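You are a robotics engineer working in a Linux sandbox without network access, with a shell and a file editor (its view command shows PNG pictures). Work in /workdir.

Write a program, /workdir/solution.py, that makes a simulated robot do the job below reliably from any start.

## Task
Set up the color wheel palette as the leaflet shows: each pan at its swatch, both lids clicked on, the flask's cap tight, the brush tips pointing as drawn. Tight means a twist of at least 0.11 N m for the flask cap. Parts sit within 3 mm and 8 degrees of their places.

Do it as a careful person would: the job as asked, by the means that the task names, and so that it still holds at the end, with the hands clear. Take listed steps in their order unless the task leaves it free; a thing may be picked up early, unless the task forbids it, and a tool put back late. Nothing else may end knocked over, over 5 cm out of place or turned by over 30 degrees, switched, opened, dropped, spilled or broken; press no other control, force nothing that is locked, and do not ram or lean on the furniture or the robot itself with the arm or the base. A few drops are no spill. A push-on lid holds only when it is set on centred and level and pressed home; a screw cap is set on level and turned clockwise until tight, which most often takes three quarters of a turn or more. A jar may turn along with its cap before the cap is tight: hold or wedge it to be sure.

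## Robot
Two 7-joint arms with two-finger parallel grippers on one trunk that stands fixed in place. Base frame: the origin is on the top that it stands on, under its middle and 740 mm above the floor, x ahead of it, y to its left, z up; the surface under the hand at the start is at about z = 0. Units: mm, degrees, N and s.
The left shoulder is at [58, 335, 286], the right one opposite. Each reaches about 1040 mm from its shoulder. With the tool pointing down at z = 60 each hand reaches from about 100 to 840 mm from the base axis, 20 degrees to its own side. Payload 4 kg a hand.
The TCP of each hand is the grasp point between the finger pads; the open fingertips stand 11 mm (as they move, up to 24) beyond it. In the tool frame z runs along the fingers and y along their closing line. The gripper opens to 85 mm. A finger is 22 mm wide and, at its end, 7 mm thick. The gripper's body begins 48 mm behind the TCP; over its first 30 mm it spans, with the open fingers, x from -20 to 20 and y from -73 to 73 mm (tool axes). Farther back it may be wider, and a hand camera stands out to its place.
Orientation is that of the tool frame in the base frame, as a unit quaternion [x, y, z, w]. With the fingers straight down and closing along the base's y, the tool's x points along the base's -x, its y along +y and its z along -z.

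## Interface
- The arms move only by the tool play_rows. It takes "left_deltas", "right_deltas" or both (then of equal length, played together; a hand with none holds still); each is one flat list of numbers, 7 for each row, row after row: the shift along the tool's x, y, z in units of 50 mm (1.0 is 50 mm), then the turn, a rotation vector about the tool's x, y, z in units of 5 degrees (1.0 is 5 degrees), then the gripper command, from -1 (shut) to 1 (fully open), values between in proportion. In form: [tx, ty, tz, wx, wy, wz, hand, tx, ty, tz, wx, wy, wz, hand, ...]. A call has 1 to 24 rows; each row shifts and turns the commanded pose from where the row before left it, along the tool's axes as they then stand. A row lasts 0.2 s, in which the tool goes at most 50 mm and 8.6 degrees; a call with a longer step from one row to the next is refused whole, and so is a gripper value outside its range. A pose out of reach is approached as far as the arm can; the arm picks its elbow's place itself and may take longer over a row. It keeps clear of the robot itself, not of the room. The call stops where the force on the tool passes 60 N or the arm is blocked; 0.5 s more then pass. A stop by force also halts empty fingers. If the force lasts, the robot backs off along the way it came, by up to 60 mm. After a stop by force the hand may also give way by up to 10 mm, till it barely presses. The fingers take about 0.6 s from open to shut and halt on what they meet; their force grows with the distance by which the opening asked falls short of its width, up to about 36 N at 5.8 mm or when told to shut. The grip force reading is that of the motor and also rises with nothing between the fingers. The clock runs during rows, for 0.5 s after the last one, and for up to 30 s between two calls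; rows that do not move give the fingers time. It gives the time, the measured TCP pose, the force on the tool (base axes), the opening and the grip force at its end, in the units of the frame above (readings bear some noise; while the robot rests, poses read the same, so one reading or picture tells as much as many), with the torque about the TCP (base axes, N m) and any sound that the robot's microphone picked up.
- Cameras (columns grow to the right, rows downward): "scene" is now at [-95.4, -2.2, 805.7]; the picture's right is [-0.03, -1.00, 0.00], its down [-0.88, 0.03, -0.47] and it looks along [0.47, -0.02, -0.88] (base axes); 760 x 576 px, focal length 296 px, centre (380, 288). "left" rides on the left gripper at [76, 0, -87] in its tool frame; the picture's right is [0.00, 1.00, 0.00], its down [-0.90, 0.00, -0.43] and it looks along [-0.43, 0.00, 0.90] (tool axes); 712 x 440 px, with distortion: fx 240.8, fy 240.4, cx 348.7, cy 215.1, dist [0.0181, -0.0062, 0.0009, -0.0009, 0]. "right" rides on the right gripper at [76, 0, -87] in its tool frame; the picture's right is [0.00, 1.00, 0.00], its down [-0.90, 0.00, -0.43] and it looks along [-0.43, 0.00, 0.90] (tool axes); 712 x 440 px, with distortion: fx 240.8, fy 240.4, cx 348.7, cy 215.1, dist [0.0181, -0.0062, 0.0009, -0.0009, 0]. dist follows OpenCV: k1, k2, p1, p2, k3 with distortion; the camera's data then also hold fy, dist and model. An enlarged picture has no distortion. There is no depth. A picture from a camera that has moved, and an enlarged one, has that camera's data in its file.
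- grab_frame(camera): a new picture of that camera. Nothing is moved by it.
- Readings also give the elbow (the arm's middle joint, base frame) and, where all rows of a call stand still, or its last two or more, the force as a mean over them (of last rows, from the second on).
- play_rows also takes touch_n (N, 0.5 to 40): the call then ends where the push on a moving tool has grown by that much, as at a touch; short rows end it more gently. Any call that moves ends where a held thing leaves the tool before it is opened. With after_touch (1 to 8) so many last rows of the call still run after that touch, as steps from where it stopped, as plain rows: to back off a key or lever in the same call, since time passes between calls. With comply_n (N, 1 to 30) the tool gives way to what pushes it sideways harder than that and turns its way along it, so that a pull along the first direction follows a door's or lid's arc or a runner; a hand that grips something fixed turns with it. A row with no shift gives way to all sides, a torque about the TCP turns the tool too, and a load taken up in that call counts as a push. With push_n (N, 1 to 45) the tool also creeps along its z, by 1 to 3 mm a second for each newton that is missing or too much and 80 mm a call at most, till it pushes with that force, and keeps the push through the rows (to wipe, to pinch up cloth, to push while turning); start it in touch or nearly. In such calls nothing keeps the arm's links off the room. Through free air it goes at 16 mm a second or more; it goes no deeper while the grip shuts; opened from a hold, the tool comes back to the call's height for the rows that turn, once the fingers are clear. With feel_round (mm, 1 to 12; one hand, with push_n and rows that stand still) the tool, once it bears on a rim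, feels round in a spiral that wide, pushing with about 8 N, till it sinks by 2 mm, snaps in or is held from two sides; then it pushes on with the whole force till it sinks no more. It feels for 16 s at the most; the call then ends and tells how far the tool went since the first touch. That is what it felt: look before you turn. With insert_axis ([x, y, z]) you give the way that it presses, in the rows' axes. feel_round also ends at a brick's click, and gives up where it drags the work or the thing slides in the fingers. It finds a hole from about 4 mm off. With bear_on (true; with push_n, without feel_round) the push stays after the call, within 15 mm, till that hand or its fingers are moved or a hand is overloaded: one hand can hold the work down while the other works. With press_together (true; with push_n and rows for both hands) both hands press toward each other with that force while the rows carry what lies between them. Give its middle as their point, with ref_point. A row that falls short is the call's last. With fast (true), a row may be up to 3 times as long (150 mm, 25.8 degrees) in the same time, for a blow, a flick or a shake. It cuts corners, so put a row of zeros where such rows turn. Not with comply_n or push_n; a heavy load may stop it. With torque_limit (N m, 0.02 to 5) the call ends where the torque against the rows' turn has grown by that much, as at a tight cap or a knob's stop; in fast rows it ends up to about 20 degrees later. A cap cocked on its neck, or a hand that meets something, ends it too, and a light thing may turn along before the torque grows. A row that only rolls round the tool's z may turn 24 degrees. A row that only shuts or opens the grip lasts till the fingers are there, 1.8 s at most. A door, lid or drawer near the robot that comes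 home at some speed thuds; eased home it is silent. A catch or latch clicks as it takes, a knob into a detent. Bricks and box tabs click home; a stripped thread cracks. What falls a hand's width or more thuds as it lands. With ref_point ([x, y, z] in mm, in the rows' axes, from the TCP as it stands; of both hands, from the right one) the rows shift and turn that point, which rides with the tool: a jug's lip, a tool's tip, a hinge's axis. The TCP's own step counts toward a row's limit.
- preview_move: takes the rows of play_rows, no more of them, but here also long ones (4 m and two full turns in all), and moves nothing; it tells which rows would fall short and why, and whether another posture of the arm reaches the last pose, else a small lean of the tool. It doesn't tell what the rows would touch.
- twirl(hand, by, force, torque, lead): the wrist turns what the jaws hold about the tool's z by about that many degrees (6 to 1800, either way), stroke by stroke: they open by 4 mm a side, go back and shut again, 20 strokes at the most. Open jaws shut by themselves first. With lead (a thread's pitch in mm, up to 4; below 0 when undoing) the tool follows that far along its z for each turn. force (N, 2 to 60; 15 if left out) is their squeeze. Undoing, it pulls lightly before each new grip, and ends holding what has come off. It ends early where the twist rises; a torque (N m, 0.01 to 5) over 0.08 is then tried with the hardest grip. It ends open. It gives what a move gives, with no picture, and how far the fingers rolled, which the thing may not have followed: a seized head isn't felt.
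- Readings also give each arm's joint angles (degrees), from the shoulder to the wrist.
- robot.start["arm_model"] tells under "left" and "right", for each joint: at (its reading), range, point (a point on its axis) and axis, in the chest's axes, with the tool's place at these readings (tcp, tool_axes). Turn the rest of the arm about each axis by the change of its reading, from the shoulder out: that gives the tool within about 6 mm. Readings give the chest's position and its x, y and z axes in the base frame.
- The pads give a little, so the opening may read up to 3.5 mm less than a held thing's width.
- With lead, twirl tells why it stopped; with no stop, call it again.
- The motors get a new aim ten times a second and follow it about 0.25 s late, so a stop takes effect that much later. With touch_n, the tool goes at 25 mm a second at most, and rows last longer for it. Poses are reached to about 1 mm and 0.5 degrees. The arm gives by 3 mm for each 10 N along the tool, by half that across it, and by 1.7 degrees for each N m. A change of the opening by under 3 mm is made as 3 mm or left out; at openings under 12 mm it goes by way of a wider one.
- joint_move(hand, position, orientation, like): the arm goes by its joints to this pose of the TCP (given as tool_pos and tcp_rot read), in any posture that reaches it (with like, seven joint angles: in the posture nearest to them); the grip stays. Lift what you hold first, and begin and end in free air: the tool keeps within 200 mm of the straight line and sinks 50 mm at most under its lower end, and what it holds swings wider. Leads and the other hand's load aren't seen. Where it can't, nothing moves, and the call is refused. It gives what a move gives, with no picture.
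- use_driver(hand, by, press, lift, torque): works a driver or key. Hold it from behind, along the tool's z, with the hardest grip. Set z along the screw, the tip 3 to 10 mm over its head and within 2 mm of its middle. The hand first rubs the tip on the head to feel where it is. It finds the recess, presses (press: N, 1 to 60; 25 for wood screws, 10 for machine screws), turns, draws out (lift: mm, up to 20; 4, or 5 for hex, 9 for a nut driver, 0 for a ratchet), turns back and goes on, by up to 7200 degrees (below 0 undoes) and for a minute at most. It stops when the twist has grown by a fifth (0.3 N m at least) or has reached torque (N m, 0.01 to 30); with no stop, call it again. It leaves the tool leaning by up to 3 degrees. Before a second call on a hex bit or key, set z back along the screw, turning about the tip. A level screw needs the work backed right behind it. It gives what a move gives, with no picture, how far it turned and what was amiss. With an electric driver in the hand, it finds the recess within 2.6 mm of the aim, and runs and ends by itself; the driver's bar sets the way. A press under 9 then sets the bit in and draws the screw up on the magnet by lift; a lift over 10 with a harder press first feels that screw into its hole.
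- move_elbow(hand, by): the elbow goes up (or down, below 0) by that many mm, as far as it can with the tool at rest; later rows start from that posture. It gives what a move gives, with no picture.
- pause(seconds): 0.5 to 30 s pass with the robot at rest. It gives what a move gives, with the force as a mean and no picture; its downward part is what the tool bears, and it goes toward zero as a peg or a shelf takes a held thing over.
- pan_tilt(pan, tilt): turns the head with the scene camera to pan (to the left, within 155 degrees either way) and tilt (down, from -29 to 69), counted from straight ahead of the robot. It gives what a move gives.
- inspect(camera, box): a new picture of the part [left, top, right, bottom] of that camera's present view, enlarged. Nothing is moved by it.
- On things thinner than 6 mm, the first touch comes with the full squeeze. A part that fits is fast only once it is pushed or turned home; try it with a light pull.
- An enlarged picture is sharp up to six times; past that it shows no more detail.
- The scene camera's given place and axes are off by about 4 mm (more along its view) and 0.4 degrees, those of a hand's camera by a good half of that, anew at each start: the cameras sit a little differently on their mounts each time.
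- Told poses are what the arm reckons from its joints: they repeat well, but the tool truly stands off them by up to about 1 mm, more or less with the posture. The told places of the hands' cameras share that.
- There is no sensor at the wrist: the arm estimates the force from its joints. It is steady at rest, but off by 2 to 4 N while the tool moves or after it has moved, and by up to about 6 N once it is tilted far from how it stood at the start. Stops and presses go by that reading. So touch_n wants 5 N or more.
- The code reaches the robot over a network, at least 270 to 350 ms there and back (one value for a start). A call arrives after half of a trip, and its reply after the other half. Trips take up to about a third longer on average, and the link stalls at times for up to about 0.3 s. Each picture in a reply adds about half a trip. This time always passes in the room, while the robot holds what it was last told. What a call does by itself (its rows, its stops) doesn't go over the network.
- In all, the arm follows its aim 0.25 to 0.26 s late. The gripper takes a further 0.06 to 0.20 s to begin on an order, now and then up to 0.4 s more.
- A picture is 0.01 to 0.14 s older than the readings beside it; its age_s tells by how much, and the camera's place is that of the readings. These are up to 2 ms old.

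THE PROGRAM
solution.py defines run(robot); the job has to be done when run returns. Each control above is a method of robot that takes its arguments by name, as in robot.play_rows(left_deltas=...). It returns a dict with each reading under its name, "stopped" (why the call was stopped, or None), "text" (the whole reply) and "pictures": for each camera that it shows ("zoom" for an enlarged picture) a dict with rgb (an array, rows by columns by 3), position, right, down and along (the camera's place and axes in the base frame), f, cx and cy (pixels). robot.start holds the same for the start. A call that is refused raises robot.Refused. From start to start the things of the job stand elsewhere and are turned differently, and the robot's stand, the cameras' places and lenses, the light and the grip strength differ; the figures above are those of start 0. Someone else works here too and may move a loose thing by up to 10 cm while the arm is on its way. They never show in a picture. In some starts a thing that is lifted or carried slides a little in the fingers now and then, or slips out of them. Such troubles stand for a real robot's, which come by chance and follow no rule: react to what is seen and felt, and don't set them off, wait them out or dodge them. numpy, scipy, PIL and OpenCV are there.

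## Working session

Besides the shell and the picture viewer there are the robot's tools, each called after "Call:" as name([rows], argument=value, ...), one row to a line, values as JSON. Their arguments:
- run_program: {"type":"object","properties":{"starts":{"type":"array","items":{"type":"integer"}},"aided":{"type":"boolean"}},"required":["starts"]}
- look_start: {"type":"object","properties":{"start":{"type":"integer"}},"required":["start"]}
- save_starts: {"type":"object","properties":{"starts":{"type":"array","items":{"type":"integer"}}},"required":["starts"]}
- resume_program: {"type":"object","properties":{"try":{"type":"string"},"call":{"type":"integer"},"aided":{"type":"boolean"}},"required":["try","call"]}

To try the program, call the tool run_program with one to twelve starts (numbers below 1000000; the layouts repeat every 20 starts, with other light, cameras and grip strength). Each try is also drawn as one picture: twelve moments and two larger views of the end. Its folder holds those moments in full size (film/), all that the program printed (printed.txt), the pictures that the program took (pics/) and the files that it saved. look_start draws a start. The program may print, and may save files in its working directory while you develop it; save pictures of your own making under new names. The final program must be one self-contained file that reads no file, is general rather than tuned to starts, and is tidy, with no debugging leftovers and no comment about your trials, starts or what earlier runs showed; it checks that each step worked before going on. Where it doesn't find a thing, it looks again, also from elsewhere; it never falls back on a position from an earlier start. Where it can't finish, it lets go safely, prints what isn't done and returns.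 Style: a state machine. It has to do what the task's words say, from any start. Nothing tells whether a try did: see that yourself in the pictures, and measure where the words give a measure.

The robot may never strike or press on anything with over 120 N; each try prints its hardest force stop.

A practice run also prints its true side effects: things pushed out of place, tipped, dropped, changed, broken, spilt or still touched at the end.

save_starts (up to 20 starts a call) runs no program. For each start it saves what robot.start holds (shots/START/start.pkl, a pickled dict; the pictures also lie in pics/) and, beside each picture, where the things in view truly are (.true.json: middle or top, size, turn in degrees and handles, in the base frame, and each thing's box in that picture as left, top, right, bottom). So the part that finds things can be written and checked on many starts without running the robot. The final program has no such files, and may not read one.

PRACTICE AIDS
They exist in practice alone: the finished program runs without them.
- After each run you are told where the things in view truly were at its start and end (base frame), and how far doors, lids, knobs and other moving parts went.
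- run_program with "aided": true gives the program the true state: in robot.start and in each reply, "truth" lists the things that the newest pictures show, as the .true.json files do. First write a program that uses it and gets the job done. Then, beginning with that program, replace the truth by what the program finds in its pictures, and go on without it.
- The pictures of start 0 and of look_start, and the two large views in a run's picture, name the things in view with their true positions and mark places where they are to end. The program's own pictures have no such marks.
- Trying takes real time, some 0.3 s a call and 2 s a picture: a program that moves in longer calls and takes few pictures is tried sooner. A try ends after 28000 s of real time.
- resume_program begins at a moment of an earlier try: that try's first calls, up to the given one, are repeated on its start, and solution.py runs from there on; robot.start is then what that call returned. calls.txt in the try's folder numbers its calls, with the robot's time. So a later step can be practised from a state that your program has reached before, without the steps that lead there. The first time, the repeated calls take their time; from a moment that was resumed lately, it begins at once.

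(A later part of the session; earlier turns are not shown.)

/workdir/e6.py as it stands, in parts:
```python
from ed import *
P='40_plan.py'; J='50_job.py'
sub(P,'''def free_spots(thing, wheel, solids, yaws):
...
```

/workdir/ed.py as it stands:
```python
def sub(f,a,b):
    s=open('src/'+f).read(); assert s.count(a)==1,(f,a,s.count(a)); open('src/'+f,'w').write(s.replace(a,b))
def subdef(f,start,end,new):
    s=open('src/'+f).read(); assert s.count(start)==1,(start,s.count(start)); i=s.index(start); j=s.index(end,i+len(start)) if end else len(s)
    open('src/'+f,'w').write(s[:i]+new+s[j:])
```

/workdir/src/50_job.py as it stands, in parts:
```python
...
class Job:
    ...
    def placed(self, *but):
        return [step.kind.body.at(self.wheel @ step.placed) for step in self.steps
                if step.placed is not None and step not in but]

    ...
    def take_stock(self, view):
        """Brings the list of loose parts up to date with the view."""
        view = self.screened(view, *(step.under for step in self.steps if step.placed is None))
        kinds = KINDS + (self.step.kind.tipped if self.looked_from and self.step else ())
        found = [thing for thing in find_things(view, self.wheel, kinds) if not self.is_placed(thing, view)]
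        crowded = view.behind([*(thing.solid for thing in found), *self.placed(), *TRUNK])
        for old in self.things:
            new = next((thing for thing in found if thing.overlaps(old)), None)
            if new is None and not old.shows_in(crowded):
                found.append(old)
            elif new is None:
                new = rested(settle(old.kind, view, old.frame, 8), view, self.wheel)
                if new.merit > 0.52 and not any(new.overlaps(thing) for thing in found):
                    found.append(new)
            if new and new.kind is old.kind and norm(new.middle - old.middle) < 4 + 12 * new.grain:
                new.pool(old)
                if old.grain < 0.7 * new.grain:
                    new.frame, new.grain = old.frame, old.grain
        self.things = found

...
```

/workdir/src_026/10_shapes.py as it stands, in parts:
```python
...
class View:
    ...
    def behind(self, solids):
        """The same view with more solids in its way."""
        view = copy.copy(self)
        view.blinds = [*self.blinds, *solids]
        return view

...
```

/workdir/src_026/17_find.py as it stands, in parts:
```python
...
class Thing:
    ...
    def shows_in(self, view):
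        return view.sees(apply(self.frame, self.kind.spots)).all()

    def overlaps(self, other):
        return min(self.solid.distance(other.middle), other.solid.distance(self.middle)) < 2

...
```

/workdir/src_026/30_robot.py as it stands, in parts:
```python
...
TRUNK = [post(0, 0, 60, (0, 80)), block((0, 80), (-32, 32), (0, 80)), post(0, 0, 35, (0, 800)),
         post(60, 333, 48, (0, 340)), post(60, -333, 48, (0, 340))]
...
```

Call:
run_program(starts=[118,119,120,121,122,123,124,125,126,127,128,129])

```text
start 118: the program ran to its end; ended at 885 s after 456 calls; force stops 0; side effects: none; picture: runs/026_start118/film.png
truly, at the start (base frame, mm): lemon whole pan middle [282.0, 372.0, 12.0], turned -100.0 degrees; ochre whole pan middle [216.0, 337.0, 12.0], turned 13.0 degrees; orange whole pan middle [426.0, 347.0, 12.0], turned -3.0 degrees; scarlet whole pan middle [451.0, 297.0, 12.0], turned 126.0 degrees; rose whole pan middle [364.0, 295.0, 12.0], turned 0.0 degrees; violet whole pan middle [316.0, 525.0, 6.0], turned 135.0 degrees; ultramarine whole pan middle [364.0, 347.0, 12.0], turned 0.0 degrees; turquoise whole pan middle [240.0, 295.0, 12.0], turned 5.0 degrees; sap green whole pan middle [302.0, 295.0, 12.0], turned 0.0 degrees; umber whole pan middle [227.0, 389.0, 12.0], turned -32.0 degrees; gray whole pan middle [426.0, 399.0, 12.0], turned 1.0 degrees; black whole pan middle [364.0, 399.0, 12.0], turned 2.0 degrees; dipper cup middle [240.0, -120.0, 18.0], turned -90.0 degrees; dipper cup middle [157.0, -182.0, 12.0], turned 179.0 degrees; square water flask middle [383.0, -120.0, 33.0], turned -87.0 degrees; red travel brush middle [445.0, -153.0, 23.0], turned -160.0 degrees
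truly, at the end (base frame, mm): lemon whole pan middle [428.0, 123.0, 29.0], turned 180.0 degrees; ochre whole pan middle [416.0, 80.0, 29.0], turned -30.0 degrees; orange whole pan middle [384.0, 46.0, 29.0], turned -60.0 degrees; scarlet whole pan middle [341.0, 35.0, 29.0], turned 90.0 degrees; rose whole pan middle [297.0, 47.0, 29.0], turned 60.0 degrees; violet whole pan middle [265.0, 79.0, 29.0], turned -150.0 degrees; ultramarine whole pan middle [252.0, 124.0, 29.0], turned 0.0 degrees; turquoise whole pan middle [264.0, 167.0, 29.0], turned -30.0 degrees; sap green whole pan middle [296.0, 200.0, 29.0], turned -60.0 degrees; umber whole pan middle [339.0, 211.0, 29.0], turned 90.0 degrees; gray whole pan middle [384.0, 200.0, 29.0], turned 60.0 degrees; black whole pan middle [417.0, 167.0, 29.0], turned 30.0 degrees; dipper cup middle [340.0, 169.0, 35.0], turned -77.0 degrees; dipper cup middle [340.0, 77.0, 35.0], turned 165.0 degrees; square water flask middle [340.0, 123.0, 50.0], turned -90.0 degrees; red travel brush middle [329.0, -18.0, 35.0], turned 48.0 degrees
The palette is set up.

start 119: the program ran to its end; ended at 907 s after 473 calls; force stops 0; side effects: none; picture: runs/026_start119/film.png
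truly, at the start (base frame, mm): lemon whole pan middle [302.0, 347.0, 12.0], turned 4.0 degrees; ochre whole pan middle [254.0, 338.0, 12.0], turned 95.0 degrees; orange whole pan middle [426.0, 358.0, 12.0], turned -149.0 degrees; scarlet whole pan middle [426.0, 295.0, 12.0], turned -6.0 degrees; rose whole pan middle [364.0, 295.0, 12.0], turned 0.0 degrees; violet whole pan middle [321.0, 415.0, 12.0], turned 87.0 degrees; ultramarine whole pan middle [364.0, 347.0, 12.0], turned 0.0 degrees; turquoise whole pan middle [218.0, 317.0, 12.0], turned -93.0 degrees; sap green whole pan middle [302.0, 295.0, 12.0], turned 0.0 degrees; umber whole pan middle [252.0, 422.0, 12.0], turned 87.0 degrees; gray whole pan middle [426.0, 399.0, 12.0], turned 1.0 degrees; black whole pan middle [364.0, 399.0, 12.0], turned 2.0 degrees; dipper cup middle [125.0, -131.0, 12.0], turned 97.0 degrees; dipper cup middle [208.0, -259.0, 16.0], turned -153.0 degrees; square water flask middle [383.0, -120.0, 33.0], turned -87.0 degrees; red travel brush middle [445.0, -153.0, 23.0], turned -163.0 degrees
truly, at the end (base frame, mm): lemon whole pan middle [428.0, 123.0, 29.0], turned 0.0 degrees; ochre whole pan middle [417.0, 79.0, 29.0], turned 150.0 degrees; orange whole pan middle [384.0, 47.0, 29.0], turned -58.0 degrees; scarlet whole pan middle [341.0, 35.0, 29.0], turned 90.0 degrees; rose whole pan middle [296.0, 47.0, 29.0], turned 60.0 degrees; violet whole pan middle [263.0, 79.0, 29.0], turned 30.0 degrees; ultramarine whole pan middle [252.0, 123.0, 29.0], turned 0.0 degrees; turquoise whole pan middle [263.0, 167.0, 29.0], turned -30.0 degrees; sap green whole pan middle [296.0, 199.0, 29.0], turned -60.0 degrees; umber whole pan middle [341.0, 212.0, 29.0], turned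 90.0 degrees; gray whole pan middle [384.0, 199.0, 29.0], turned 60.0 degrees; black whole pan middle [416.0, 168.0, 29.0], turned 30.0 degrees; dipper cup middle [340.0, 169.0, 35.0], turned 84.0 degrees; dipper cup middle [340.0, 76.0, 35.0], turned -128.0 degrees; square water flask middle [340.0, 123.0, 50.0], turned -89.0 degrees; red travel brush middle [329.0, -18.0, 35.0], turned 48.0 degrees
flask, grasp: it is not where it was seen
The palette is set up.

start 120: the program ran to its end; ended at 1162 s after 518 calls; force stops 0; side effects: none; picture: runs/026_start120/film.png
truly, at the start (base frame, mm): lemon whole pan middle [296.0, 283.0, 12.0], turned 175.0 degrees; ochre whole pan middle [240.0, 247.0, 12.0], turned 3.0 degrees; orange whole pan middle [420.0, 257.0, 12.0], turned 91.0 degrees; scarlet whole pan middle [426.0, 195.0, 12.0], turned -6.0 degrees; rose whole pan middle [349.0, 190.0, 12.0], turned -116.0 degrees; violet whole pan middle [204.0, 371.0, 6.0], turned -98.0 degrees; ultramarine whole pan middle [364.0, 247.0, 12.0], turned 0.0 degrees; turquoise whole pan middle [240.0, 195.0, 12.0], turned 5.0 degrees; sap green whole pan middle [302.0, 195.0, 12.0], turned 0.0 degrees; umber whole pan middle [240.0, 299.0, 12.0], turned 4.0 degrees; gray whole pan middle [412.0, 301.0, 12.0], turned -159.0 degrees; black whole pan middle [351.0, 305.0, 12.0], turned -153.0 degrees; dipper cup middle [240.0, -220.0, 18.0], turned -90.0 degrees; dipper cup middle [155.0, -306.0, 12.0], turned 20.0 degrees; square water flask middle [383.0, -220.0, 33.0], turned -87.0 degrees; red travel brush middle [445.0, -253.0, 23.0], turned -160.0 degrees
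truly, at the end (base frame, mm): lemon whole pan middle [428.0, 23.0, 29.0], turned 180.0 degrees; ochre whole pan middle [417.0, -21.0, 29.0], turned -30.0 degrees; orange whole pan middle [384.0, -54.0, 29.0], turned 120.0 degrees; scarlet whole pan middle [341.0, -64.0, 29.0], turned 90.0 degrees; rose whole pan middle [297.0, -53.0, 29.0], turned -120.0 degrees; violet whole pan middle [263.0, -21.0, 29.0], turned -151.0 degrees; ultramarine whole pan middle [252.0, 23.0, 29.0], turned 0.0 degrees; turquoise whole pan middle [263.0, 67.0, 29.0], turned -30.0 degrees; sap green whole pan middle [296.0, 99.0, 29.0], turned -61.0 degrees; umber whole pan middle [340.0, 112.0, 29.0], turned 90.0 degrees; gray whole pan middle [384.0, 100.0, 29.0], turned -119.0 degrees; black whole pan middle [415.0, 68.0, 29.0], turned -150.0 degrees; dipper cup middle [340.0, 69.0, 35.0], turned -69.0 degrees; dipper cup middle [340.0, -23.0, 35.0], turned 12.0 degrees; square water flask middle [340.0, 23.0, 50.0], turned -89.0 degrees; red travel brush middle [328.0, -117.0, 35.0], turned -90.0 degrees
green brush, drag: it is drawn into the open
green brush, approach: no hand can get at it
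green brush, drag: it is drawn into the open
green brush, drag: it is drawn into the open
green brush, drag: it is drawn into the open
The palette is set up.

start 121: the program ran to its end; ended at 945 s after 490 calls; force stops 0; side effects: none; picture: runs/026_start121/film.png
truly, at the start (base frame, mm): lemon whole pan middle [252.0, 347.0, 12.0], turned 4.0 degrees; ochre whole pan middle [190.0, 347.0, 12.0], turned 3.0 degrees; orange whole pan middle [376.0, 347.0, 12.0], turned -3.0 degrees; scarlet whole pan middle [376.0, 295.0, 12.0], turned -6.0 degrees; rose whole pan middle [314.0, 295.0, 12.0], turned 0.0 degrees; violet whole pan middle [257.0, 439.0, 9.0], turned -26.0 degrees; ultramarine whole pan middle [314.0, 347.0, 12.0], turned 0.0 degrees; turquoise whole pan middle [190.0, 295.0, 12.0], turned 5.0 degrees; sap green whole pan middle [252.0, 295.0, 12.0], turned 0.0 degrees; umber whole pan middle [193.0, 433.0, 11.0], turned -54.0 degrees; gray whole pan middle [376.0, 399.0, 12.0], turned 1.0 degrees; black whole pan middle [314.0, 399.0, 12.0], turned 2.0 degrees; dipper cup middle [299.0, -292.0, 12.0], turned 69.0 degrees; dipper cup middle [59.0, -176.0, 12.0], turned -143.0 degrees; square water flask middle [333.0, -120.0, 33.0], turned -87.0 degrees; red travel brush middle [395.0, -153.0, 23.0], turned -160.0 degrees
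truly, at the end (base frame, mm): lemon whole pan middle [379.0, 123.0, 29.0], turned 0.0 degrees; ochre whole pan middle [365.0, 79.0, 29.0], turned -30.0 degrees; orange whole pan middle [335.0, 47.0, 29.0], turned -60.0 degrees; scarlet whole pan middle [290.0, 35.0, 29.0], turned 89.0 degrees; rose whole pan middle [246.0, 47.0, 29.0], turned 61.0 degrees; violet whole pan middle [214.0, 80.0, 29.0], turned -150.0 degrees; ultramarine whole pan middle [202.0, 123.0, 29.0], turned 1.0 degrees; turquoise whole pan middle [214.0, 167.0, 29.0], turned -30.0 degrees; sap green whole pan middle [247.0, 199.0, 29.0], turned -60.0 degrees; umber whole pan middle [291.0, 211.0, 29.0], turned 90.0 degrees; gray whole pan middle [334.0, 200.0, 29.0], turned 60.0 degrees; black whole pan middle [367.0, 167.0, 29.0], turned 30.0 degrees; dipper cup middle [290.0, 77.0, 35.0], turned 69.0 degrees; dipper cup middle [290.0, 169.0, 35.0], turned -135.0 degrees; square water flask middle [290.0, 122.0, 50.0], turned -90.0 degrees; red travel brush middle [278.0, -17.0, 35.0], turned -90.0 degrees
orange pan, grasp: it is not where it was seen
flask's cap, seat: it has slid too far in the fingers
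The palette is set up.

start 122: the program ran to its end; ended at 1199 s after 524 calls; force stops 0; side effects: none; picture: runs/026_start122/film.png
truly, at the start (base frame, mm): lemon whole pan middle [315.0, 294.0, 12.0], turned -16.0 degrees; ochre whole pan middle [240.0, 297.0, 12.0], turned 3.0 degrees; orange whole pan middle [426.0, 297.0, 12.0], turned -3.0 degrees; scarlet whole pan middle [426.0, 245.0, 12.0], turned -6.0 degrees; rose whole pan middle [364.0, 245.0, 12.0], turned 0.0 degrees; violet whole pan middle [278.0, 422.0, 6.0], turned 163.0 degrees; ultramarine whole pan middle [364.0, 297.0, 12.0], turned 0.0 degrees; turquoise whole pan middle [240.0, 245.0, 12.0], turned 5.0 degrees; sap green whole pan middle [302.0, 245.0, 12.0], turned 0.0 degrees; umber whole pan middle [217.0, 386.0, 10.0], turned -46.0 degrees; gray whole pan middle [444.0, 356.0, 12.0], turned -172.0 degrees; black whole pan middle [354.0, 355.0, 12.0], turned -167.0 degrees; dipper cup middle [115.0, -161.0, 12.0], turned 63.0 degrees; dipper cup middle [110.0, -252.0, 12.0], turned 102.0 degrees; square water flask middle [383.0, -170.0, 33.0], turned -87.0 degrees; red travel brush middle [445.0, -203.0, 23.0], turned -156.0 degrees
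truly, at the end (base frame, mm): lemon whole pan middle [428.0, 73.0, 29.0], turned 0.0 degrees; ochre whole pan middle [415.0, 29.0, 29.0], turned -30.0 degrees; orange whole pan middle [384.0, -4.0, 29.0], turned -60.0 degrees; scarlet whole pan middle [340.0, -15.0, 29.0], turned 90.0 degrees; rose whole pan middle [295.0, -4.0, 29.0], turned 60.0 degrees; violet whole pan middle [264.0, 29.0, 29.0], turned -150.0 degrees; ultramarine whole pan middle [252.0, 72.0, 29.0], turned 0.0 degrees; turquoise whole pan middle [264.0, 116.0, 29.0], turned -30.0 degrees; sap green whole pan middle [296.0, 149.0, 29.0], turned -60.0 degrees; umber whole pan middle [340.0, 162.0, 29.0], turned -91.0 degrees; gray whole pan middle [385.0, 150.0, 29.0], turned -120.0 degrees; black whole pan middle [416.0, 117.0, 29.0], turned -150.0 degrees; dipper cup middle [340.0, 119.0, 35.0], turned 26.0 degrees; dipper cup middle [340.0, 27.0, 35.0], turned 105.0 degrees; square water flask middle [340.0, 73.0, 50.0], turned -90.0 degrees; red travel brush middle [328.0, -67.0, 35.0], turned 51.0 degrees
red brush, drag: it is drawn into the open
red brush, drag: it is drawn into the open
red brush, drag: it is drawn into the open
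red brush, drag: it is drawn into the open
red brush, drag: it is drawn into the open
The palette is set up.

start 123: the program ran to its end; ended at 883 s after 465 calls; force stops 0; side effects: none; picture: runs/026_start123/film.png
truly, at the start (base frame, mm): lemon whole pan middle [250.0, 317.0, 12.0], turned 159.0 degrees; ochre whole pan middle [190.0, 297.0, 12.0], turned 3.0 degrees; orange whole pan middle [407.0, 302.0, 12.0], turned 17.0 degrees; scarlet whole pan middle [389.0, 248.0, 12.0], turned -32.0 degrees; rose whole pan middle [314.0, 245.0, 12.0], turned 0.0 degrees; violet whole pan middle [260.0, 388.0, 10.0], turned 40.0 degrees; ultramarine whole pan middle [314.0, 297.0, 12.0], turned 0.0 degrees; turquoise whole pan middle [190.0, 245.0, 12.0], turned 5.0 degrees; sap green whole pan middle [252.0, 245.0, 12.0], turned 0.0 degrees; umber whole pan middle [190.0, 349.0, 12.0], turned 4.0 degrees; gray whole pan middle [376.0, 349.0, 12.0], turned 1.0 degrees; black whole pan middle [314.0, 349.0, 12.0], turned 2.0 degrees; dipper cup middle [97.0, -167.0, 12.0], turned -128.0 degrees; dipper cup middle [95.0, -245.0, 12.0], turned 176.0 degrees; square water flask middle [333.0, -170.0, 33.0], turned -87.0 degrees; red travel brush middle [395.0, -203.0, 23.0], turned -160.0 degrees
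truly, at the end (base frame, mm): lemon whole pan middle [378.0, 74.0, 29.0], turned 180.0 degrees; ochre whole pan middle [367.0, 29.0, 29.0], turned -30.0 degrees; orange whole pan middle [334.0, -4.0, 29.0], turned -60.0 degrees; scarlet whole pan middle [291.0, -14.0, 29.0], turned -90.0 degrees; rose whole pan middle [246.0, -3.0, 29.0], turned 60.0 degrees; violet whole pan middle [214.0, 30.0, 29.0], turned 30.0 degrees; ultramarine whole pan middle [201.0, 73.0, 29.0], turned 0.0 degrees; turquoise whole pan middle [213.0, 118.0, 29.0], turned -30.0 degrees; sap green whole pan middle [247.0, 150.0, 29.0], turned -60.0 degrees; umber whole pan middle [289.0, 161.0, 29.0], turned -90.0 degrees; gray whole pan middle [334.0, 150.0, 29.0], turned 60.0 degrees; black whole pan middle [367.0, 117.0, 29.0], turned 30.0 degrees; dipper cup middle [290.0, 120.0, 35.0], turned -140.0 degrees; dipper cup middle [290.0, 27.0, 35.0], turned 174.0 degrees; square water flask middle [290.0, 73.0, 50.0], turned -90.0 degrees; red travel brush middle [278.0, -67.0, 35.0], turned 52.0 degrees
violet pan, grasp: it is not where it was seen
The palette is set up.

start 124: the program ran to its end; ended at 1170 s after 555 calls; force stops 0; side effects: none; picture: runs/026_start124/film.png
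truly, at the start (base frame, mm): lemon whole pan middle [302.0, 247.0, 12.0], turned 4.0 degrees; ochre whole pan middle [240.0, 247.0, 12.0], turned 3.0 degrees; orange whole pan middle [426.0, 247.0, 12.0], turned -3.0 degrees; scarlet whole pan middle [426.0, 195.0, 12.0], turned -6.0 degrees; rose whole pan middle [364.0, 195.0, 12.0], turned 0.0 degrees; violet whole pan middle [313.0, 299.0, 12.0], turned -177.0 degrees; ultramarine whole pan middle [379.0, 248.0, 12.0], turned -55.0 degrees; turquoise whole pan middle [240.0, 195.0, 12.0], turned 5.0 degrees; sap green whole pan middle [302.0, 195.0, 12.0], turned 0.0 degrees; umber whole pan middle [255.0, 337.0, 9.0], turned 178.0 degrees; gray whole pan middle [426.0, 299.0, 12.0], turned 1.0 degrees; black whole pan middle [377.0, 298.0, 12.0], turned -64.0 degrees; dipper cup middle [240.0, -220.0, 18.0], turned -90.0 degrees; dipper cup middle [201.0, -279.0, 17.0], turned 67.0 degrees; square water flask middle [383.0, -220.0, 33.0], turned -87.0 degrees; red travel brush middle [445.0, -253.0, 23.0], turned -161.0 degrees
truly, at the end (base frame, mm): lemon whole pan middle [428.0, 24.0, 29.0], turned 0.0 degrees; ochre whole pan middle [416.0, -21.0, 29.0], turned -30.0 degrees; orange whole pan middle [384.0, -54.0, 29.0], turned -60.0 degrees; scarlet whole pan middle [340.0, -65.0, 29.0], turned 90.0 degrees; rose whole pan middle [297.0, -53.0, 29.0], turned 60.0 degrees; violet whole pan middle [264.0, -20.0, 29.0], turned -150.0 degrees; ultramarine whole pan middle [253.0, 24.0, 29.0], turned 0.0 degrees; turquoise whole pan middle [265.0, 67.0, 29.0], turned -30.0 degrees; sap green whole pan middle [296.0, 100.0, 29.0], turned -60.0 degrees; umber whole pan middle [339.0, 111.0, 29.0],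 turned 90.0 degrees; gray whole pan middle [384.0, 99.0, 29.0], turned 60.0 degrees; black whole pan middle [416.0, 68.0, 29.0], turned -150.0 degrees; dipper cup middle [340.0, -23.0, 35.0], turned -74.0 degrees; dipper cup middle [340.0, 70.0, 35.0], turned 34.0 degrees; square water flask middle [340.0, 23.0, 50.0], turned -90.0 degrees; red travel brush middle [329.0, -117.0, 35.0], turned 44.0 degrees
left cup, grasp: it is not where it was seen
green brush, drag: it is drawn into the open
green brush, drag: it is drawn into the open
green brush, drag: it is drawn into the open
green brush, grasp: it has another colour
green brush, grasp: it has another colour
green brush, grasp: it has another colour
green brush, approach: no hand can get at it
green brush, grasp: it has another colour
green brush, approach: no hand can get at it
The palette is set up.

start 125: the program ran to its end; ended at 1132 s after 534 calls; force stops 0; side effects: none; picture: runs/026_start125/film.png
truly, at the start (base frame, mm): lemon whole pan middle [278.0, 157.0, 12.0], turned 78.0 degrees; ochre whole pan middle [210.0, 160.0, 12.0], turned -172.0 degrees; orange whole pan middle [426.0, 147.0, 12.0], turned -3.0 degrees; scarlet whole pan middle [418.0, 78.0, 12.0], turned 103.0 degrees; rose whole pan middle [375.0, 88.0, 12.0], turned 117.0 degrees; violet whole pan middle [283.0, 269.0, 6.0], turned 85.0 degrees; ultramarine whole pan middle [364.0, 147.0, 12.0], turned 0.0 degrees; turquoise whole pan middle [240.0, 95.0, 12.0], turned 5.0 degrees; sap green whole pan middle [302.0, 95.0, 12.0], turned 0.0 degrees; umber whole pan middle [174.0, 220.0, 6.0], turned 150.0 degrees; gray whole pan middle [426.0, 199.0, 12.0], turned 1.0 degrees; black whole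 pan middle [364.0, 199.0, 12.0], turned 2.0 degrees; dipper cup middle [200.0, -321.0, 17.0], turned -55.0 degrees; square water flask middle [383.0, -320.0, 33.0], turned -87.0 degrees; red travel brush middle [445.0, -353.0, 23.0], turned -155.0 degrees; green travel brush middle [485.0, -356.0, 23.0], turned -95.0 degrees
truly, at the end (base frame, mm): lemon whole pan middle [428.0, -77.0, 29.0], turned 1.0 degrees; ochre whole pan middle [417.0, -121.0, 29.0], turned 150.0 degrees; orange whole pan middle [385.0, -154.0, 29.0], turned -60.0 degrees; scarlet whole pan middle [339.0, -166.0, 29.0], turned 90.0 degrees; rose whole pan middle [296.0, -153.0, 29.0], turned 60.0 degrees; violet whole pan middle [264.0, -121.0, 29.0], turned 31.0 degrees; ultramarine whole pan middle [252.0, -77.0, 29.0], turned 0.0 degrees; turquoise whole pan middle [264.0, -33.0, 29.0], turned -30.0 degrees; sap green whole pan middle [296.0, -1.0, 29.0], turned -60.0 degrees; umber whole pan middle [340.0, 11.0, 29.0], turned -90.0 degrees; gray whole pan middle [384.0, 0.0, 29.0], turned 60.0 degrees; black whole pan middle [416.0, -32.0, 29.0], turned 30.0 degrees; dipper cup middle [339.0, -31.0, 35.0], turned -89.0 degrees; dipper cup middle [340.0, -123.0, 35.0], turned -97.0 degrees; square water flask middle [340.0, -77.0, 50.0], turned -90.0 degrees; red travel brush middle [328.0, -218.0, 35.0], turned 65.0 degrees
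orange pan, grasp: it is not where it was seen
flask's cap, seat: it has slid too far in the fingers
The palette is set up.

start 126: the program ran to its end; ended at 915 s after 496 calls; force stops 0; side effects: none; picture: runs/026_start126/film.png
truly, at the start (base frame, mm): lemon whole pan middle [302.0, 297.0, 12.0], turned 4.0 degrees; ochre whole pan middle [205.0, 334.0, 11.0], turned 169.0 degrees; orange whole pan middle [426.0, 297.0, 12.0], turned -3.0 degrees; scarlet whole pan middle [417.0, 228.0, 12.0], turned 174.0 degrees; rose whole pan middle [364.0, 245.0, 12.0], turned 0.0 degrees; violet whole pan middle [302.0, 349.0, 12.0], turned -6.0 degrees; ultramarine whole pan middle [364.0, 297.0, 12.0], turned 0.0 degrees; turquoise whole pan middle [240.0, 245.0, 12.0], turned 5.0 degrees; sap green whole pan middle [302.0, 245.0, 12.0], turned 0.0 degrees; umber whole pan middle [228.0, 416.0, 6.0], turned 93.0 degrees; gray whole pan middle [441.0, 349.0, 12.0], turned -69.0 degrees; black whole pan middle [364.0, 349.0, 12.0], turned 2.0 degrees; dipper cup middle [290.0, -344.0, 12.0], turned -174.0 degrees; dipper cup middle [103.0, -237.0, 12.0], turned -110.0 degrees; square water flask middle [383.0, -170.0, 33.0], turned -87.0 degrees; red travel brush middle [445.0, -203.0, 23.0], turned -157.0 degrees
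truly, at the end (base frame, mm): lemon whole pan middle [427.0, 74.0, 29.0], turned 0.0 degrees; ochre whole pan middle [415.0, 29.0, 29.0], turned 150.0 degrees; orange whole pan middle [384.0, -3.0, 29.0], turned -60.0 degrees; scarlet whole pan middle [340.0, -14.0, 29.0], turned 90.0 degrees; rose whole pan middle [296.0, -4.0, 29.0], turned 60.0 degrees; violet whole pan middle [264.0, 29.0, 29.0], turned 30.0 degrees; ultramarine whole pan middle [252.0, 73.0, 29.0], turned 0.0 degrees; turquoise whole pan middle [264.0, 117.0, 29.0], turned -30.0 degrees; sap green whole pan middle [295.0, 150.0, 29.0], turned -60.0 degrees; umber whole pan middle [340.0, 161.0, 29.0], turned 90.0 degrees; gray whole pan middle [384.0, 150.0, 29.0], turned -120.0 degrees; black whole pan middle [417.0, 117.0, 29.0], turned 30.0 degrees; dipper cup middle [340.0, 27.0, 35.0], turned -156.0 degrees; dipper cup middle [340.0, 119.0, 35.0], turned 171.0 degrees; square water flask middle [340.0, 73.0, 50.0], turned -91.0 degrees; red travel brush middle [329.0, -68.0, 35.0], turned 90.0 degrees
gray pan, carry: it slipped out of the fingers
The palette is set up.

start 127: the program ran to its end; ended at 1146 s after 543 calls; force stops 0; side effects: none; picture: runs/026_start127/film.png
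truly, at the start (base frame, mm): lemon whole pan middle [302.0, 347.0, 12.0], turned 4.0 degrees; ochre whole pan middle [240.0, 347.0, 12.0], turned 3.0 degrees; orange whole pan middle [426.0, 347.0, 12.0], turned -3.0 degrees; scarlet whole pan middle [445.0, 280.0, 12.0], turned 121.0 degrees; rose whole pan middle [373.0, 300.0, 12.0], turned 57.0 degrees; violet whole pan middle [280.0, 440.0, 9.0], turned 115.0 degrees; ultramarine whole pan middle [364.0, 347.0, 12.0], turned 0.0 degrees; turquoise whole pan middle [240.0, 295.0, 12.0], turned 5.0 degrees; sap green whole pan middle [302.0, 295.0, 12.0], turned 0.0 degrees; gray whole pan middle [426.0, 399.0, 12.0], turned 1.0 degrees; black whole pan middle [364.0, 399.0, 12.0], turned 2.0 degrees; dipper cup middle [90.0, -125.0, 12.0], turned -145.0 degrees; dipper cup middle [100.0, -204.0, 12.0], turned 63.0 degrees; square water flask middle [383.0, -120.0, 33.0], turned -87.0 degrees; red travel brush middle [445.0, -153.0, 23.0], turned -155.0 degrees; green travel brush middle [485.0, -156.0, 23.0], turned -95.0 degrees
truly, at the end (base frame, mm): lemon whole pan middle [428.0, 123.0, 29.0], turned 0.0 degrees; ochre whole pan middle [416.0, 79.0, 29.0], turned -31.0 degrees; orange whole pan middle [384.0, 47.0, 29.0], turned -60.0 degrees; scarlet whole pan middle [339.0, 35.0, 29.0], turned 90.0 degrees; rose whole pan middle [296.0, 46.0, 29.0], turned 60.0 degrees; violet whole pan middle [264.0, 79.0, 29.0], turned -150.0 degrees; ultramarine whole pan middle [251.0, 124.0, 29.0], turned 0.0 degrees; turquoise whole pan middle [264.0, 168.0, 29.0], turned -30.0 degrees; sap green whole pan middle [296.0, 200.0, 29.0], turned -60.0 degrees; umber whole pan middle [340.0, 211.0, 29.0],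 turned 90.0 degrees; gray whole pan middle [384.0, 199.0, 29.0], turned -120.0 degrees; black whole pan middle [416.0, 168.0, 29.0], turned 30.0 degrees; dipper cup middle [340.0, 169.0, 35.0], turned -145.0 degrees; dipper cup middle [340.0, 76.0, 35.0], turned 62.0 degrees; square water flask middle [339.0, 123.0, 50.0], turned -90.0 degrees; red travel brush middle [329.0, -18.0, 35.0], turned 47.0 degrees
lemon pan, grasp: it is not where it was seen
ultramarine pan, grasp: it is not where it was seen
gray pan, grasp: it has another colour
umber pan, grasp: it is not where it was seen
The palette is set up.

start 128: the program ran to its end; ended at 1123 s after 539 calls; force stops 0; side effects: none; picture: runs/026_start128/film.png
truly, at the start (base frame, mm): lemon whole pan middle [302.0, 147.0, 12.0], turned 4.0 degrees; ochre whole pan middle [235.0, 168.0, 12.0], turned -175.0 degrees; orange whole pan middle [412.0, 161.0, 12.0], turned 20.0 degrees; scarlet whole pan middle [426.0, 95.0, 12.0], turned -6.0 degrees; rose whole pan middle [364.0, 95.0, 12.0], turned 0.0 degrees; violet whole pan middle [328.0, 273.0, 6.0], turned -109.0 degrees; ultramarine whole pan middle [364.0, 147.0, 12.0], turned 0.0 degrees; turquoise whole pan middle [240.0, 95.0, 12.0], turned 5.0 degrees; sap green whole pan middle [302.0, 95.0, 12.0], turned 0.0 degrees; umber whole pan middle [232.0, 289.0, 6.0], turned 47.0 degrees; gray whole pan middle [426.0, 199.0, 12.0], turned 1.0 degrees; black whole pan middle [364.0, 199.0, 12.0], turned 2.0 degrees; dipper cup middle [181.0, -313.0, 12.0], turned -48.0 degrees; square water flask middle [383.0, -320.0, 33.0], turned -87.0 degrees; red travel brush middle [445.0, -353.0, 23.0], turned -155.0 degrees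; green travel brush middle [485.0, -356.0, 23.0], turned -95.0 degrees
truly, at the end (base frame, mm): lemon whole pan middle [428.0, -77.0, 29.0], turned 0.0 degrees; ochre whole pan middle [416.0, -121.0, 29.0], turned 150.0 degrees; orange whole pan middle [384.0, -152.0, 29.0], turned -59.0 degrees; scarlet whole pan middle [340.0, -165.0, 29.0], turned 90.0 degrees; rose whole pan middle [296.0, -153.0, 29.0], turned 59.0 degrees; violet whole pan middle [264.0, -122.0, 29.0], turned -150.0 degrees; ultramarine whole pan middle [252.0, -77.0, 29.0], turned 0.0 degrees; turquoise whole pan middle [264.0, -33.0, 29.0], turned -30.0 degrees; sap green whole pan middle [296.0, -1.0, 29.0], turned -60.0 degrees; umber whole pan middle [340.0, 11.0, 29.0], turned 90.0 degrees; gray whole pan middle [384.0, -1.0, 29.0], turned 60.0 degrees; black whole pan middle [416.0, -32.0, 29.0], turned 30.0 degrees; dipper cup middle [340.0, -31.0, 35.0], turned -35.0 degrees; dipper cup middle [340.0, -123.0, 35.0], turned -141.0 degrees; square water flask middle [340.0, -77.0, 50.0], turned -90.0 degrees; red travel brush middle [328.0, -217.0, 35.0], turned 90.0 degrees
left cup's lid, grasp: it is not where it was seen
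green brush, drag: it is drawn into the open
green brush, grasp: it has another colour
green brush, grasp: it has another colour
green brush, grasp: it has another colour
The palette is set up.

start 129: the program ran to its end; ended at 896 s after 451 calls; force stops 0; side effects: none; picture: runs/026_start129/film.png
truly, at the start (base frame, mm): lemon whole pan middle [302.0, 347.0, 12.0], turned 4.0 degrees; ochre whole pan middle [204.0, 347.0, 11.0], turned 57.0 degrees; orange whole pan middle [426.0, 347.0, 12.0], turned -3.0 degrees; scarlet whole pan middle [426.0, 295.0, 12.0], turned -6.0 degrees; rose whole pan middle [364.0, 295.0, 12.0], turned 0.0 degrees; violet whole pan middle [302.0, 399.0, 12.0], turned -6.0 degrees; ultramarine whole pan middle [364.0, 347.0, 12.0], turned 0.0 degrees; turquoise whole pan middle [240.0, 295.0, 12.0], turned 5.0 degrees; sap green whole pan middle [302.0, 295.0, 12.0], turned 0.0 degrees; umber whole pan middle [233.0, 422.0, 12.0], turned -5.0 degrees; gray whole pan middle [426.0, 399.0, 12.0], turned 1.0 degrees; black whole pan middle [364.0, 399.0, 12.0], turned 2.0 degrees; dipper cup middle [140.0, -131.0, 12.0], turned -153.0 degrees; dipper cup middle [117.0, -202.0, 12.0], turned -147.0 degrees; square water flask middle [383.0, -120.0, 33.0], turned -87.0 degrees; red travel brush middle [445.0, -153.0, 23.0], turned -162.0 degrees
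truly, at the end (base frame, mm): lemon whole pan middle [428.0, 123.0, 29.0], turned 0.0 degrees; ochre whole pan middle [416.0, 79.0, 29.0], turned -30.0 degrees; orange whole pan middle [384.0, 47.0, 29.0], turned -60.0 degrees; scarlet whole pan middle [339.0, 35.0, 29.0], turned 90.0 degrees; rose whole pan middle [296.0, 47.0, 29.0], turned 60.0 degrees; violet whole pan middle [264.0, 79.0, 29.0], turned 30.0 degrees; ultramarine whole pan middle [252.0, 123.0, 29.0], turned 0.0 degrees; turquoise whole pan middle [263.0, 167.0, 29.0], turned -31.0 degrees; sap green whole pan middle [297.0, 200.0, 29.0], turned -60.0 degrees; umber whole pan middle [340.0, 211.0, 29.0], turned 89.0 degrees; gray whole pan middle [384.0, 200.0, 29.0], turned 60.0 degrees; black whole pan middle [416.0, 168.0, 29.0], turned 30.0 degrees; dipper cup middle [340.0, 169.0, 35.0], turned -162.0 degrees; dipper cup middle [340.0, 77.0, 35.0], turned -154.0 degrees; square water flask middle [340.0, 123.0, 50.0], turned -89.0 degrees; red travel brush middle [329.0, -18.0, 35.0], turned 34.0 degrees
The palette is set up.
```

```bash
cd /workdir; for a in "120:green brush" "122:red brush" "124:green brush" "128:green brush"; do r=${a%%:*}; n=${a##*:}; echo "#### $r"; awk -v n="$n" '/^==/{on=index($0,n)>0} on' runs/026_start$r/log.txt | grep "stock\|plan\|SETB\|near" | sed 's/ q \[.*\] to/ to/; s/  */ /g' | cut -c1-200 | head -12; done
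```

```text
#### 120
 plan DRAG right brush [ 485.77 -235.51 17.41] yaw -90.5 tilt 0.0 agr 0.96 odd 0.11 lean 0 w 0/8 spin 0 h 17 to [ 510.77 -235.51 17.41] yaw -90.5 tilt 0.0 face [0. 0. 0.]
 stock 3 red [ 446 -234 23]1.0 gree[ 486 -235 22]0.9 gree[ 478 -238 22]0.9
 plan DRAG right brush [ 486.08 -234.84 17.54] yaw -90.3 tilt 0.0 agr 1.00 odd 0.11 lean 0 w 0/8 spin 0 h 18 to [ 511.08 -234.84 17.54] yaw -90.3 tilt 0.0 face [0. 0. 0.]
!! SETBACK DRAG it is drawn into the open
 stock 3 red [ 445 -235 24]1.0 gree[ 487 -235 21]0.8 gree[ 478 -238 22]0.9
!! SETBACK APPROACH no hand can get at it
 stock 3 red [ 445 -234 23]1.0 gree[ 486 -234 23]1.0 gree[ 478 -238 22]0.9
 plan DRAG right brush [ 486.12 -234.25 17.75] yaw -90.2 tilt 0.0 agr 1.00 odd 0.09 lean 0 w 0/8 spin 0 h 18 to [ 511.12 -234.25 17.75] yaw -90.2 tilt 0.0 face [0. 0. 0.]
 stock 3 red [ 445 -234 23]1.0 gree[ 486 -234 23]1.0 gree[ 478 -238 22]0.9
 plan DRAG right brush [ 486.12 -234.25 17.75] yaw -90.2 tilt 0.0 agr 1.00 odd 0.10 lean 0 w 0/8 spin 0 h 18 to [ 511.12 -234.25 17.75] yaw -90.2 tilt 0.0 face [0. 0. 0.]
!! SETBACK DRAG it is drawn into the open
 stock 3 red [ 446 -234 24]1.0 gree[ 486 -234 23]1.0 gree[ 478 -238 22]0.9
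#### 122
 plan DRAG right brush [ 443.82 -183.88 17.46] yaw -89.9 tilt 0.0 agr 1.00 odd 0.02 lean 20 w 0/8 spin 0 h 17 to [ 465.48 -196.38 17.46] yaw -89.9 tilt 0.0 face [0. 0. 0.]
 stock 2 red [ 444 -184 22]1.0 red [ 437 -196 24]1.0
 plan DRAG right brush [ 443.82 -183.88 17.46] yaw -89.9 tilt 0.0 agr 1.00 odd 0.01 lean 20 w 0/8 spin 0 h 17 to [ 465.48 -196.38 17.46] yaw -89.9 tilt 0.0 face [0. 0. 0.]
!! SETBACK DRAG it is drawn into the open
 stock 2 red [ 444 -184 23]1.0 red [ 437 -196 24]1.0
 plan DRAG right brush [ 444.32 -183.85 18.23] yaw -89.9 tilt 0.0 agr 1.00 odd 0.01 lean 20 w 0/8 spin 0 h 18 to [ 465.97 -196.35 18.23] yaw -89.9 tilt 0.0 face [0. 0. 0.]
 stock 2 red [ 444 -184 23]1.0 red [ 437 -196 24]1.0
 plan DRAG right brush [ 444.32 -183.85 18.23] yaw -89.9 tilt 0.0 agr 1.00 odd 0.01 lean 20 w 0/8 spin 0 h 18 to [ 465.97 -196.35 18.23] yaw -89.9 tilt 0.0 face [0. 0. 0.]
!! SETBACK DRAG it is drawn into the open
 stock 2 red [ 444 -184 23]1.0 red [ 437 -196 24]1.0
 plan DRAG right brush [ 443.67 -184.35 18.6 ] yaw -89.9 tilt 0.0 agr 1.00 odd 0.01 lean 20 w 0/8 spin 0 h 19 to [ 465.32 -196.85 18.6 ] yaw -89.9 tilt 0.0 face [0. 0. 0.]
 stock 2 red [ 444 -184 23]1.0 red [ 437 -196 24]1.0
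#### 124
 plan DRAG right brush [ 484.25 -233.92 17.23] yaw -90.2 tilt 0.0 agr 0.97 odd 0.02 lean 20 w 0/8 spin 0 h 17 to [ 462.6 -246.42 17.23] yaw -90.2 tilt 0.0 face [0. 0. 0.]
 stock 4 red [ 445 -233 23]1.0 gree[ 485 -233 21]1.0 gree[ 485 -237 5]0.8 gree[ 492 -240 22]0.9
 plan DRAG right brush [ 484.62 -233.26 16.62] yaw -89.9 tilt 0.0 agr 1.00 odd 0.02 lean 20 w 0/8 spin 0 h 17 to [ 462.97 -245.76 16.62] yaw -89.9 tilt 0.0 face [0. 0. 0.]
!! SETBACK DRAG it is drawn into the open
 stock 4 red [ 445 -233 23]1.0 gree[ 485 -233 22]1.0 gree[ 485 -237 5]0.8 gree[ 492 -240 22]0.9
 plan DRAG right brush [ 484.74 -233.12 17.51] yaw -90.0 tilt 0.0 agr 0.99 odd 0.01 lean -0 w 0/8 spin 0 h 18 to [ 463.09 -245.62 17.51] yaw -90.0 tilt 0.0 face [0. 0. 0.]
 stock 4 red [ 445 -233 23]1.0 gree[ 485 -233 22]1.0 gree[ 485 -237 5]0.8 gree[ 492 -240 22]0.9
 plan DRAG right brush [ 484.74 -233.12 17.51] yaw -90.0 tilt 0.0 agr 1.00 odd 0.01 lean -0 w 0/8 spin 0 h 18 to [ 463.09 -245.62 17.51] yaw -90.0 tilt 0.0 face [0. 0. 0.]
!! SETBACK DRAG it is drawn into the open
 stock 4 gree[ 485 -234 22]1.0 red [ 445 -234 23]1.0 gree[ 485 -237 5]0.8 gree[ 492 -240 22]0.9
 plan DRAG right brush [ 484.8 -234.01 17.33] yaw -90.0 tilt 0.0 agr 1.00 odd 0.01 lean 20 w 0/8 spin 0 h 17 to [ 463.15 -246.51 17.33] yaw -90.0 tilt 0.0 face [0. 0. 0.]
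 stock 4 gree[ 485 -234 22]1.0 red [ 445 -234 23]1.0 gree[ 485 -237 5]0.8 gree[ 492 -240 22]0.9
#### 128
 plan DRAG right brush [ 485.74 -334.83 10.74] yaw -90.0 tilt 0.0 agr 1.00 odd 0.03 lean -0 w 0/8 spin 0 h 11 to [ 464.09 -347.33 10.74] yaw -90.0 tilt 0.0 face [0. 0. 0.]
 stock 4 red [ 445 -335 24]1.0 gree[ 486 -335 23]1.0 gree[ 486 -335 16]1.0 gree[ 495 -344 13]0.8
 plan DRAG right brush [ 485.67 -335.18 17.75] yaw -90.1 tilt 0.0 agr 1.00 odd 0.03 lean -0 w 0/14 spin 0 h 18 to [ 464.01 -347.68 17.75] yaw -90.1 tilt 0.0 face [0. 0. 0.]
!! SETBACK DRAG it is drawn into the open
 stock 4 red [ 445 -336 24]1.0 gree[ 484 -336 23]1.0 gree[ 486 -335 16]1.0 gree[ 495 -344 13]0.8
 plan DRAG right brush [ 484.34 -335.74 18.03] yaw -90.1 tilt 0.0 agr 0.99 odd 0.02 lean 0 w 0/14 spin 0 h 18 to [ 462.69 -348.24 18.03] yaw -90.1 tilt 0.0 face [0. 0. 0.]
 stock 4 red [ 445 -336 24]1.0 gree[ 484 -336 23]1.0 gree[ 486 -335 16]1.0 gree[ 485 -336 30]0.7
 plan SEAT right brush [ 484.34 -335.74 18.03] yaw -90.1 tilt 0.0 agr 1.00 odd 0.02 lean -0 w 10/24 spin 90 h 65 q [-41. 43. -66. 102. 43. 65. 51.] 
 near [ 484.87 -335.75 18.61] yaw -90.1 tilt 0.0 agr 0.98 odd 0.18 moved [ 0.5 -0. 0.6] 0.1 
!! SETBACK GRASP it has another colour
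 stock 3 gree[ 484 -336 23]1.0 red [ 445 -336 24]1.0 gree[ 486 -335 16]1.0
 plan SEAT right brush [ 484.45 -335.99 18.3 ] yaw -90.1 tilt 0.0 agr 1.00 odd 0.03 lean -0 w 10/24 spin 90 h 65 q [ -41. 43. -66. 102. 43. 65. -129.] 
```

```bash
cd /workdir; python - <<'EOF'
from ed import *
sub('50_job.py','''        crowded = view.behind([*(thing.solid for thing in found), *self.placed(), *TRUNK])
        for old in self.things:
            new = next((thing for thing in found if thing.overlaps(old)), None)
            if new is None and not old.shows_in(crowded):
''','''        for old in self.things:
            new = next((thing for thing in found if thing.overlaps(old)), None)
            if new is None and not old.shows_in(view.behind([*self.placed(), *TRUNK])):
''')
EOF
for r in 121 125; do python lg.py 026_start$r "flask's cap" | grep "held\|SETB\|down\|twirl\|plan" | sed 's/ q \[.*//' | cut -c1-200; done; python lg.py 026_start127 "gray pan" | grep "SETB\|near\|plan" | sed 's/ q \[.*//' | cut -c1-200;  python lg.py 026_start127 "umber pan" | grep "SETB\|near\|plan" | sed 's/ q \[.*//' | cut -c1-200
```

```text
 plan SEAT right cap [ 338.85 -186.88 5.91] yaw 64.3 tilt 0.0 agr 0.94 odd 0.08 lean -0 w 28/42 spin -4 h 88
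 plan SEAT right cap [ 339.11 -186.57 5.97] yaw 57.4 tilt 0.0 agr 0.92 odd 0.04 lean -0 w 28/42 spin 2 h 88
 held [-0.19 0.4 23.25] dr [ 0. -22.2 0. ] d [ 0.01 0.4 -3.23] agr 0.98
!! SETBACK SEAT it has slid too far in the fingers
 plan SEAT right cap [ 340.16 -186.44 5.89] yaw 65.6 tilt 0.0 agr 1.00 odd 0.00 lean -0 w 28/42 spin -6 h 88
 plan SEAT right cap [ 340.16 -186.44 5.89] yaw 65.6 tilt 0.0 agr 1.00 odd 0.01 lean -0 w 28/42 spin -6 h 88
 held [-0.78 0.45 26.54] dr [ 0. -0.8 0. ] d [-0.03 0.45 -0.15] agr 1.00
 held [-0.78 0.46 26.54] dr [ 0. -0.8 0. ] d [-0.03 0.46 -0.15] agr 0.99
 down [ 0.2 0.22 -0.44] r[-0.1 -0.2 -0.2]
 down [ 0.2 0.22 -0.44] r[-0.1 -0.2 -0.2]
 #438 twirl r n0 p[290.7, 123.2, 95.8] F[-0.2, -0.5, 0.3] w42.1 t820 fingers rolled: 720.0 | strokes: 5
 #439 twirl r n0 p[291.4, 122.3, 94.4] F[-0.9, 0.6, -0.2] w42.1 t860 fingers rolled: 353.0 | strokes: 5 | stopped: the twist at the wrist rose to the torque asked for
 plan SEAT right cap [ 382.31 -370.5 5.9 ] yaw 4.0 tilt 0.0 agr 0.83 odd 0.15 lean -0 w 28/42 spin -4 h 88
 plan SEAT right cap [ 382.23 -370.72 5.95] yaw 29.1 tilt 0.0 agr 0.84 odd 0.16 lean -0 w 28/42 spin 1 h 88
 held [-0.03 0.32 25.06] dr [ -0. -22.4 0. ] d [-0.37 0.32 -3.19] agr 0.95
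!! SETBACK SEAT it has slid too far in the fingers
 plan SEAT right cap [ 383.58 -370.3 5.98] yaw 58.7 tilt 0.0 agr 0.93 odd 0.18 lean -0 w 28/42 spin 2 h 88
 plan SEAT right cap [ 383.58 -370.3 5.98] yaw 58.7 tilt 0.0 agr 0.93 odd 0.18 lean -0 w 28/42 spin 2 h 88
 held [-0.49 0.38 27.13] dr [ 0.1 -0.9 0. ] d [-0.22 0.38 0.19] agr 1.00
 held [-0.43 0.36 27.1 ] dr [ 0.1 -0.8 0. ] d [-0.16 0.36 0.15] agr 1.00
 down [ 0.39 0.06 -0.01] r[ 0.3 -0.2 0.1]
 down [ 0.39 0.06 -0.01] r[ 0.3 -0.2 0.1]
 #482 twirl r n0 p[341.3, -78.3, 97.3] F[0.6, -0.4, -1.9] w41.9 t996 fingers rolled: 720.0 | strokes: 5
 #483 twirl r n0 p[341.3, -79.2, 97.2] F[0.5, 0.4, -1.6] w41.9 t1035 fingers rolled: 353.0 | strokes: 5 | stopped: the twist at the wrist rose to the torque asked for
 plan SEAT left pan [424.57 399.05 5.92] yaw 0.5 tilt 0.0 agr 1.00 odd 0.06 lean -0 w 32/46 spin 59 h 50
 plan SEAT left pan [424.57 399.05 5.92] yaw 0.5 tilt 0.0 agr 1.00 odd 0.06 lean -0 w 32/46 spin 59 h 50
 near [424.6 399.45 5.73] yaw 0.5 tilt 0.0 agr 1.00 odd 0.09 moved [ 0. 0.4 -0.2] 0.0
!! SETBACK GRASP it has another colour
 plan SEAT left pan [424.6 399.45 5.73] yaw 0.5 tilt 0.0 agr 1.00 odd 0.08 lean -0 w 32/46 spin -120 h 50
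 plan SEAT left pan [424.6 399.45 5.73] yaw 0.5 tilt 0.0 agr 0.98 odd 0.09 lean -0 w 32/46 spin -120 h 50
 near [424.12 398.9 5.93] yaw 0.5 tilt 0.0 agr 1.00 odd 0.05 moved [-0.5 -0.5 0.2] 0.1
 plan SEAT left pan [108.43 401.43 0.02] yaw 167.9 tilt 0.0 agr 1.00 odd 0.04 lean 40 w 20/34 spin 102 h 50
 plan SEAT left pan [108.69 400.98 0. ] yaw 167.9 tilt 0.0 agr 1.00 odd 0.02 lean 40 w 20/34 spin 102 h 50
!! SETBACK GRASP it is not where it was seen
 plan SEAT left pan [ 54.4 443.33 -0.05] yaw 168.9 tilt 0.0 agr 1.00 odd 0.01 lean 30 w 32/46 spin -79 h 50
 plan SEAT left pan [ 54.4 443.33 -0.05] yaw 168.9 tilt 0.0 agr 0.89 odd 0.01 lean 30 w 32/46 spin -79 h 50
 near [ 55.19 442.79 -0.15] yaw 168.9 tilt 0.0 agr 1.00 odd 0.06 moved [ 0.8 -0.5 -0.1] 0.1
```

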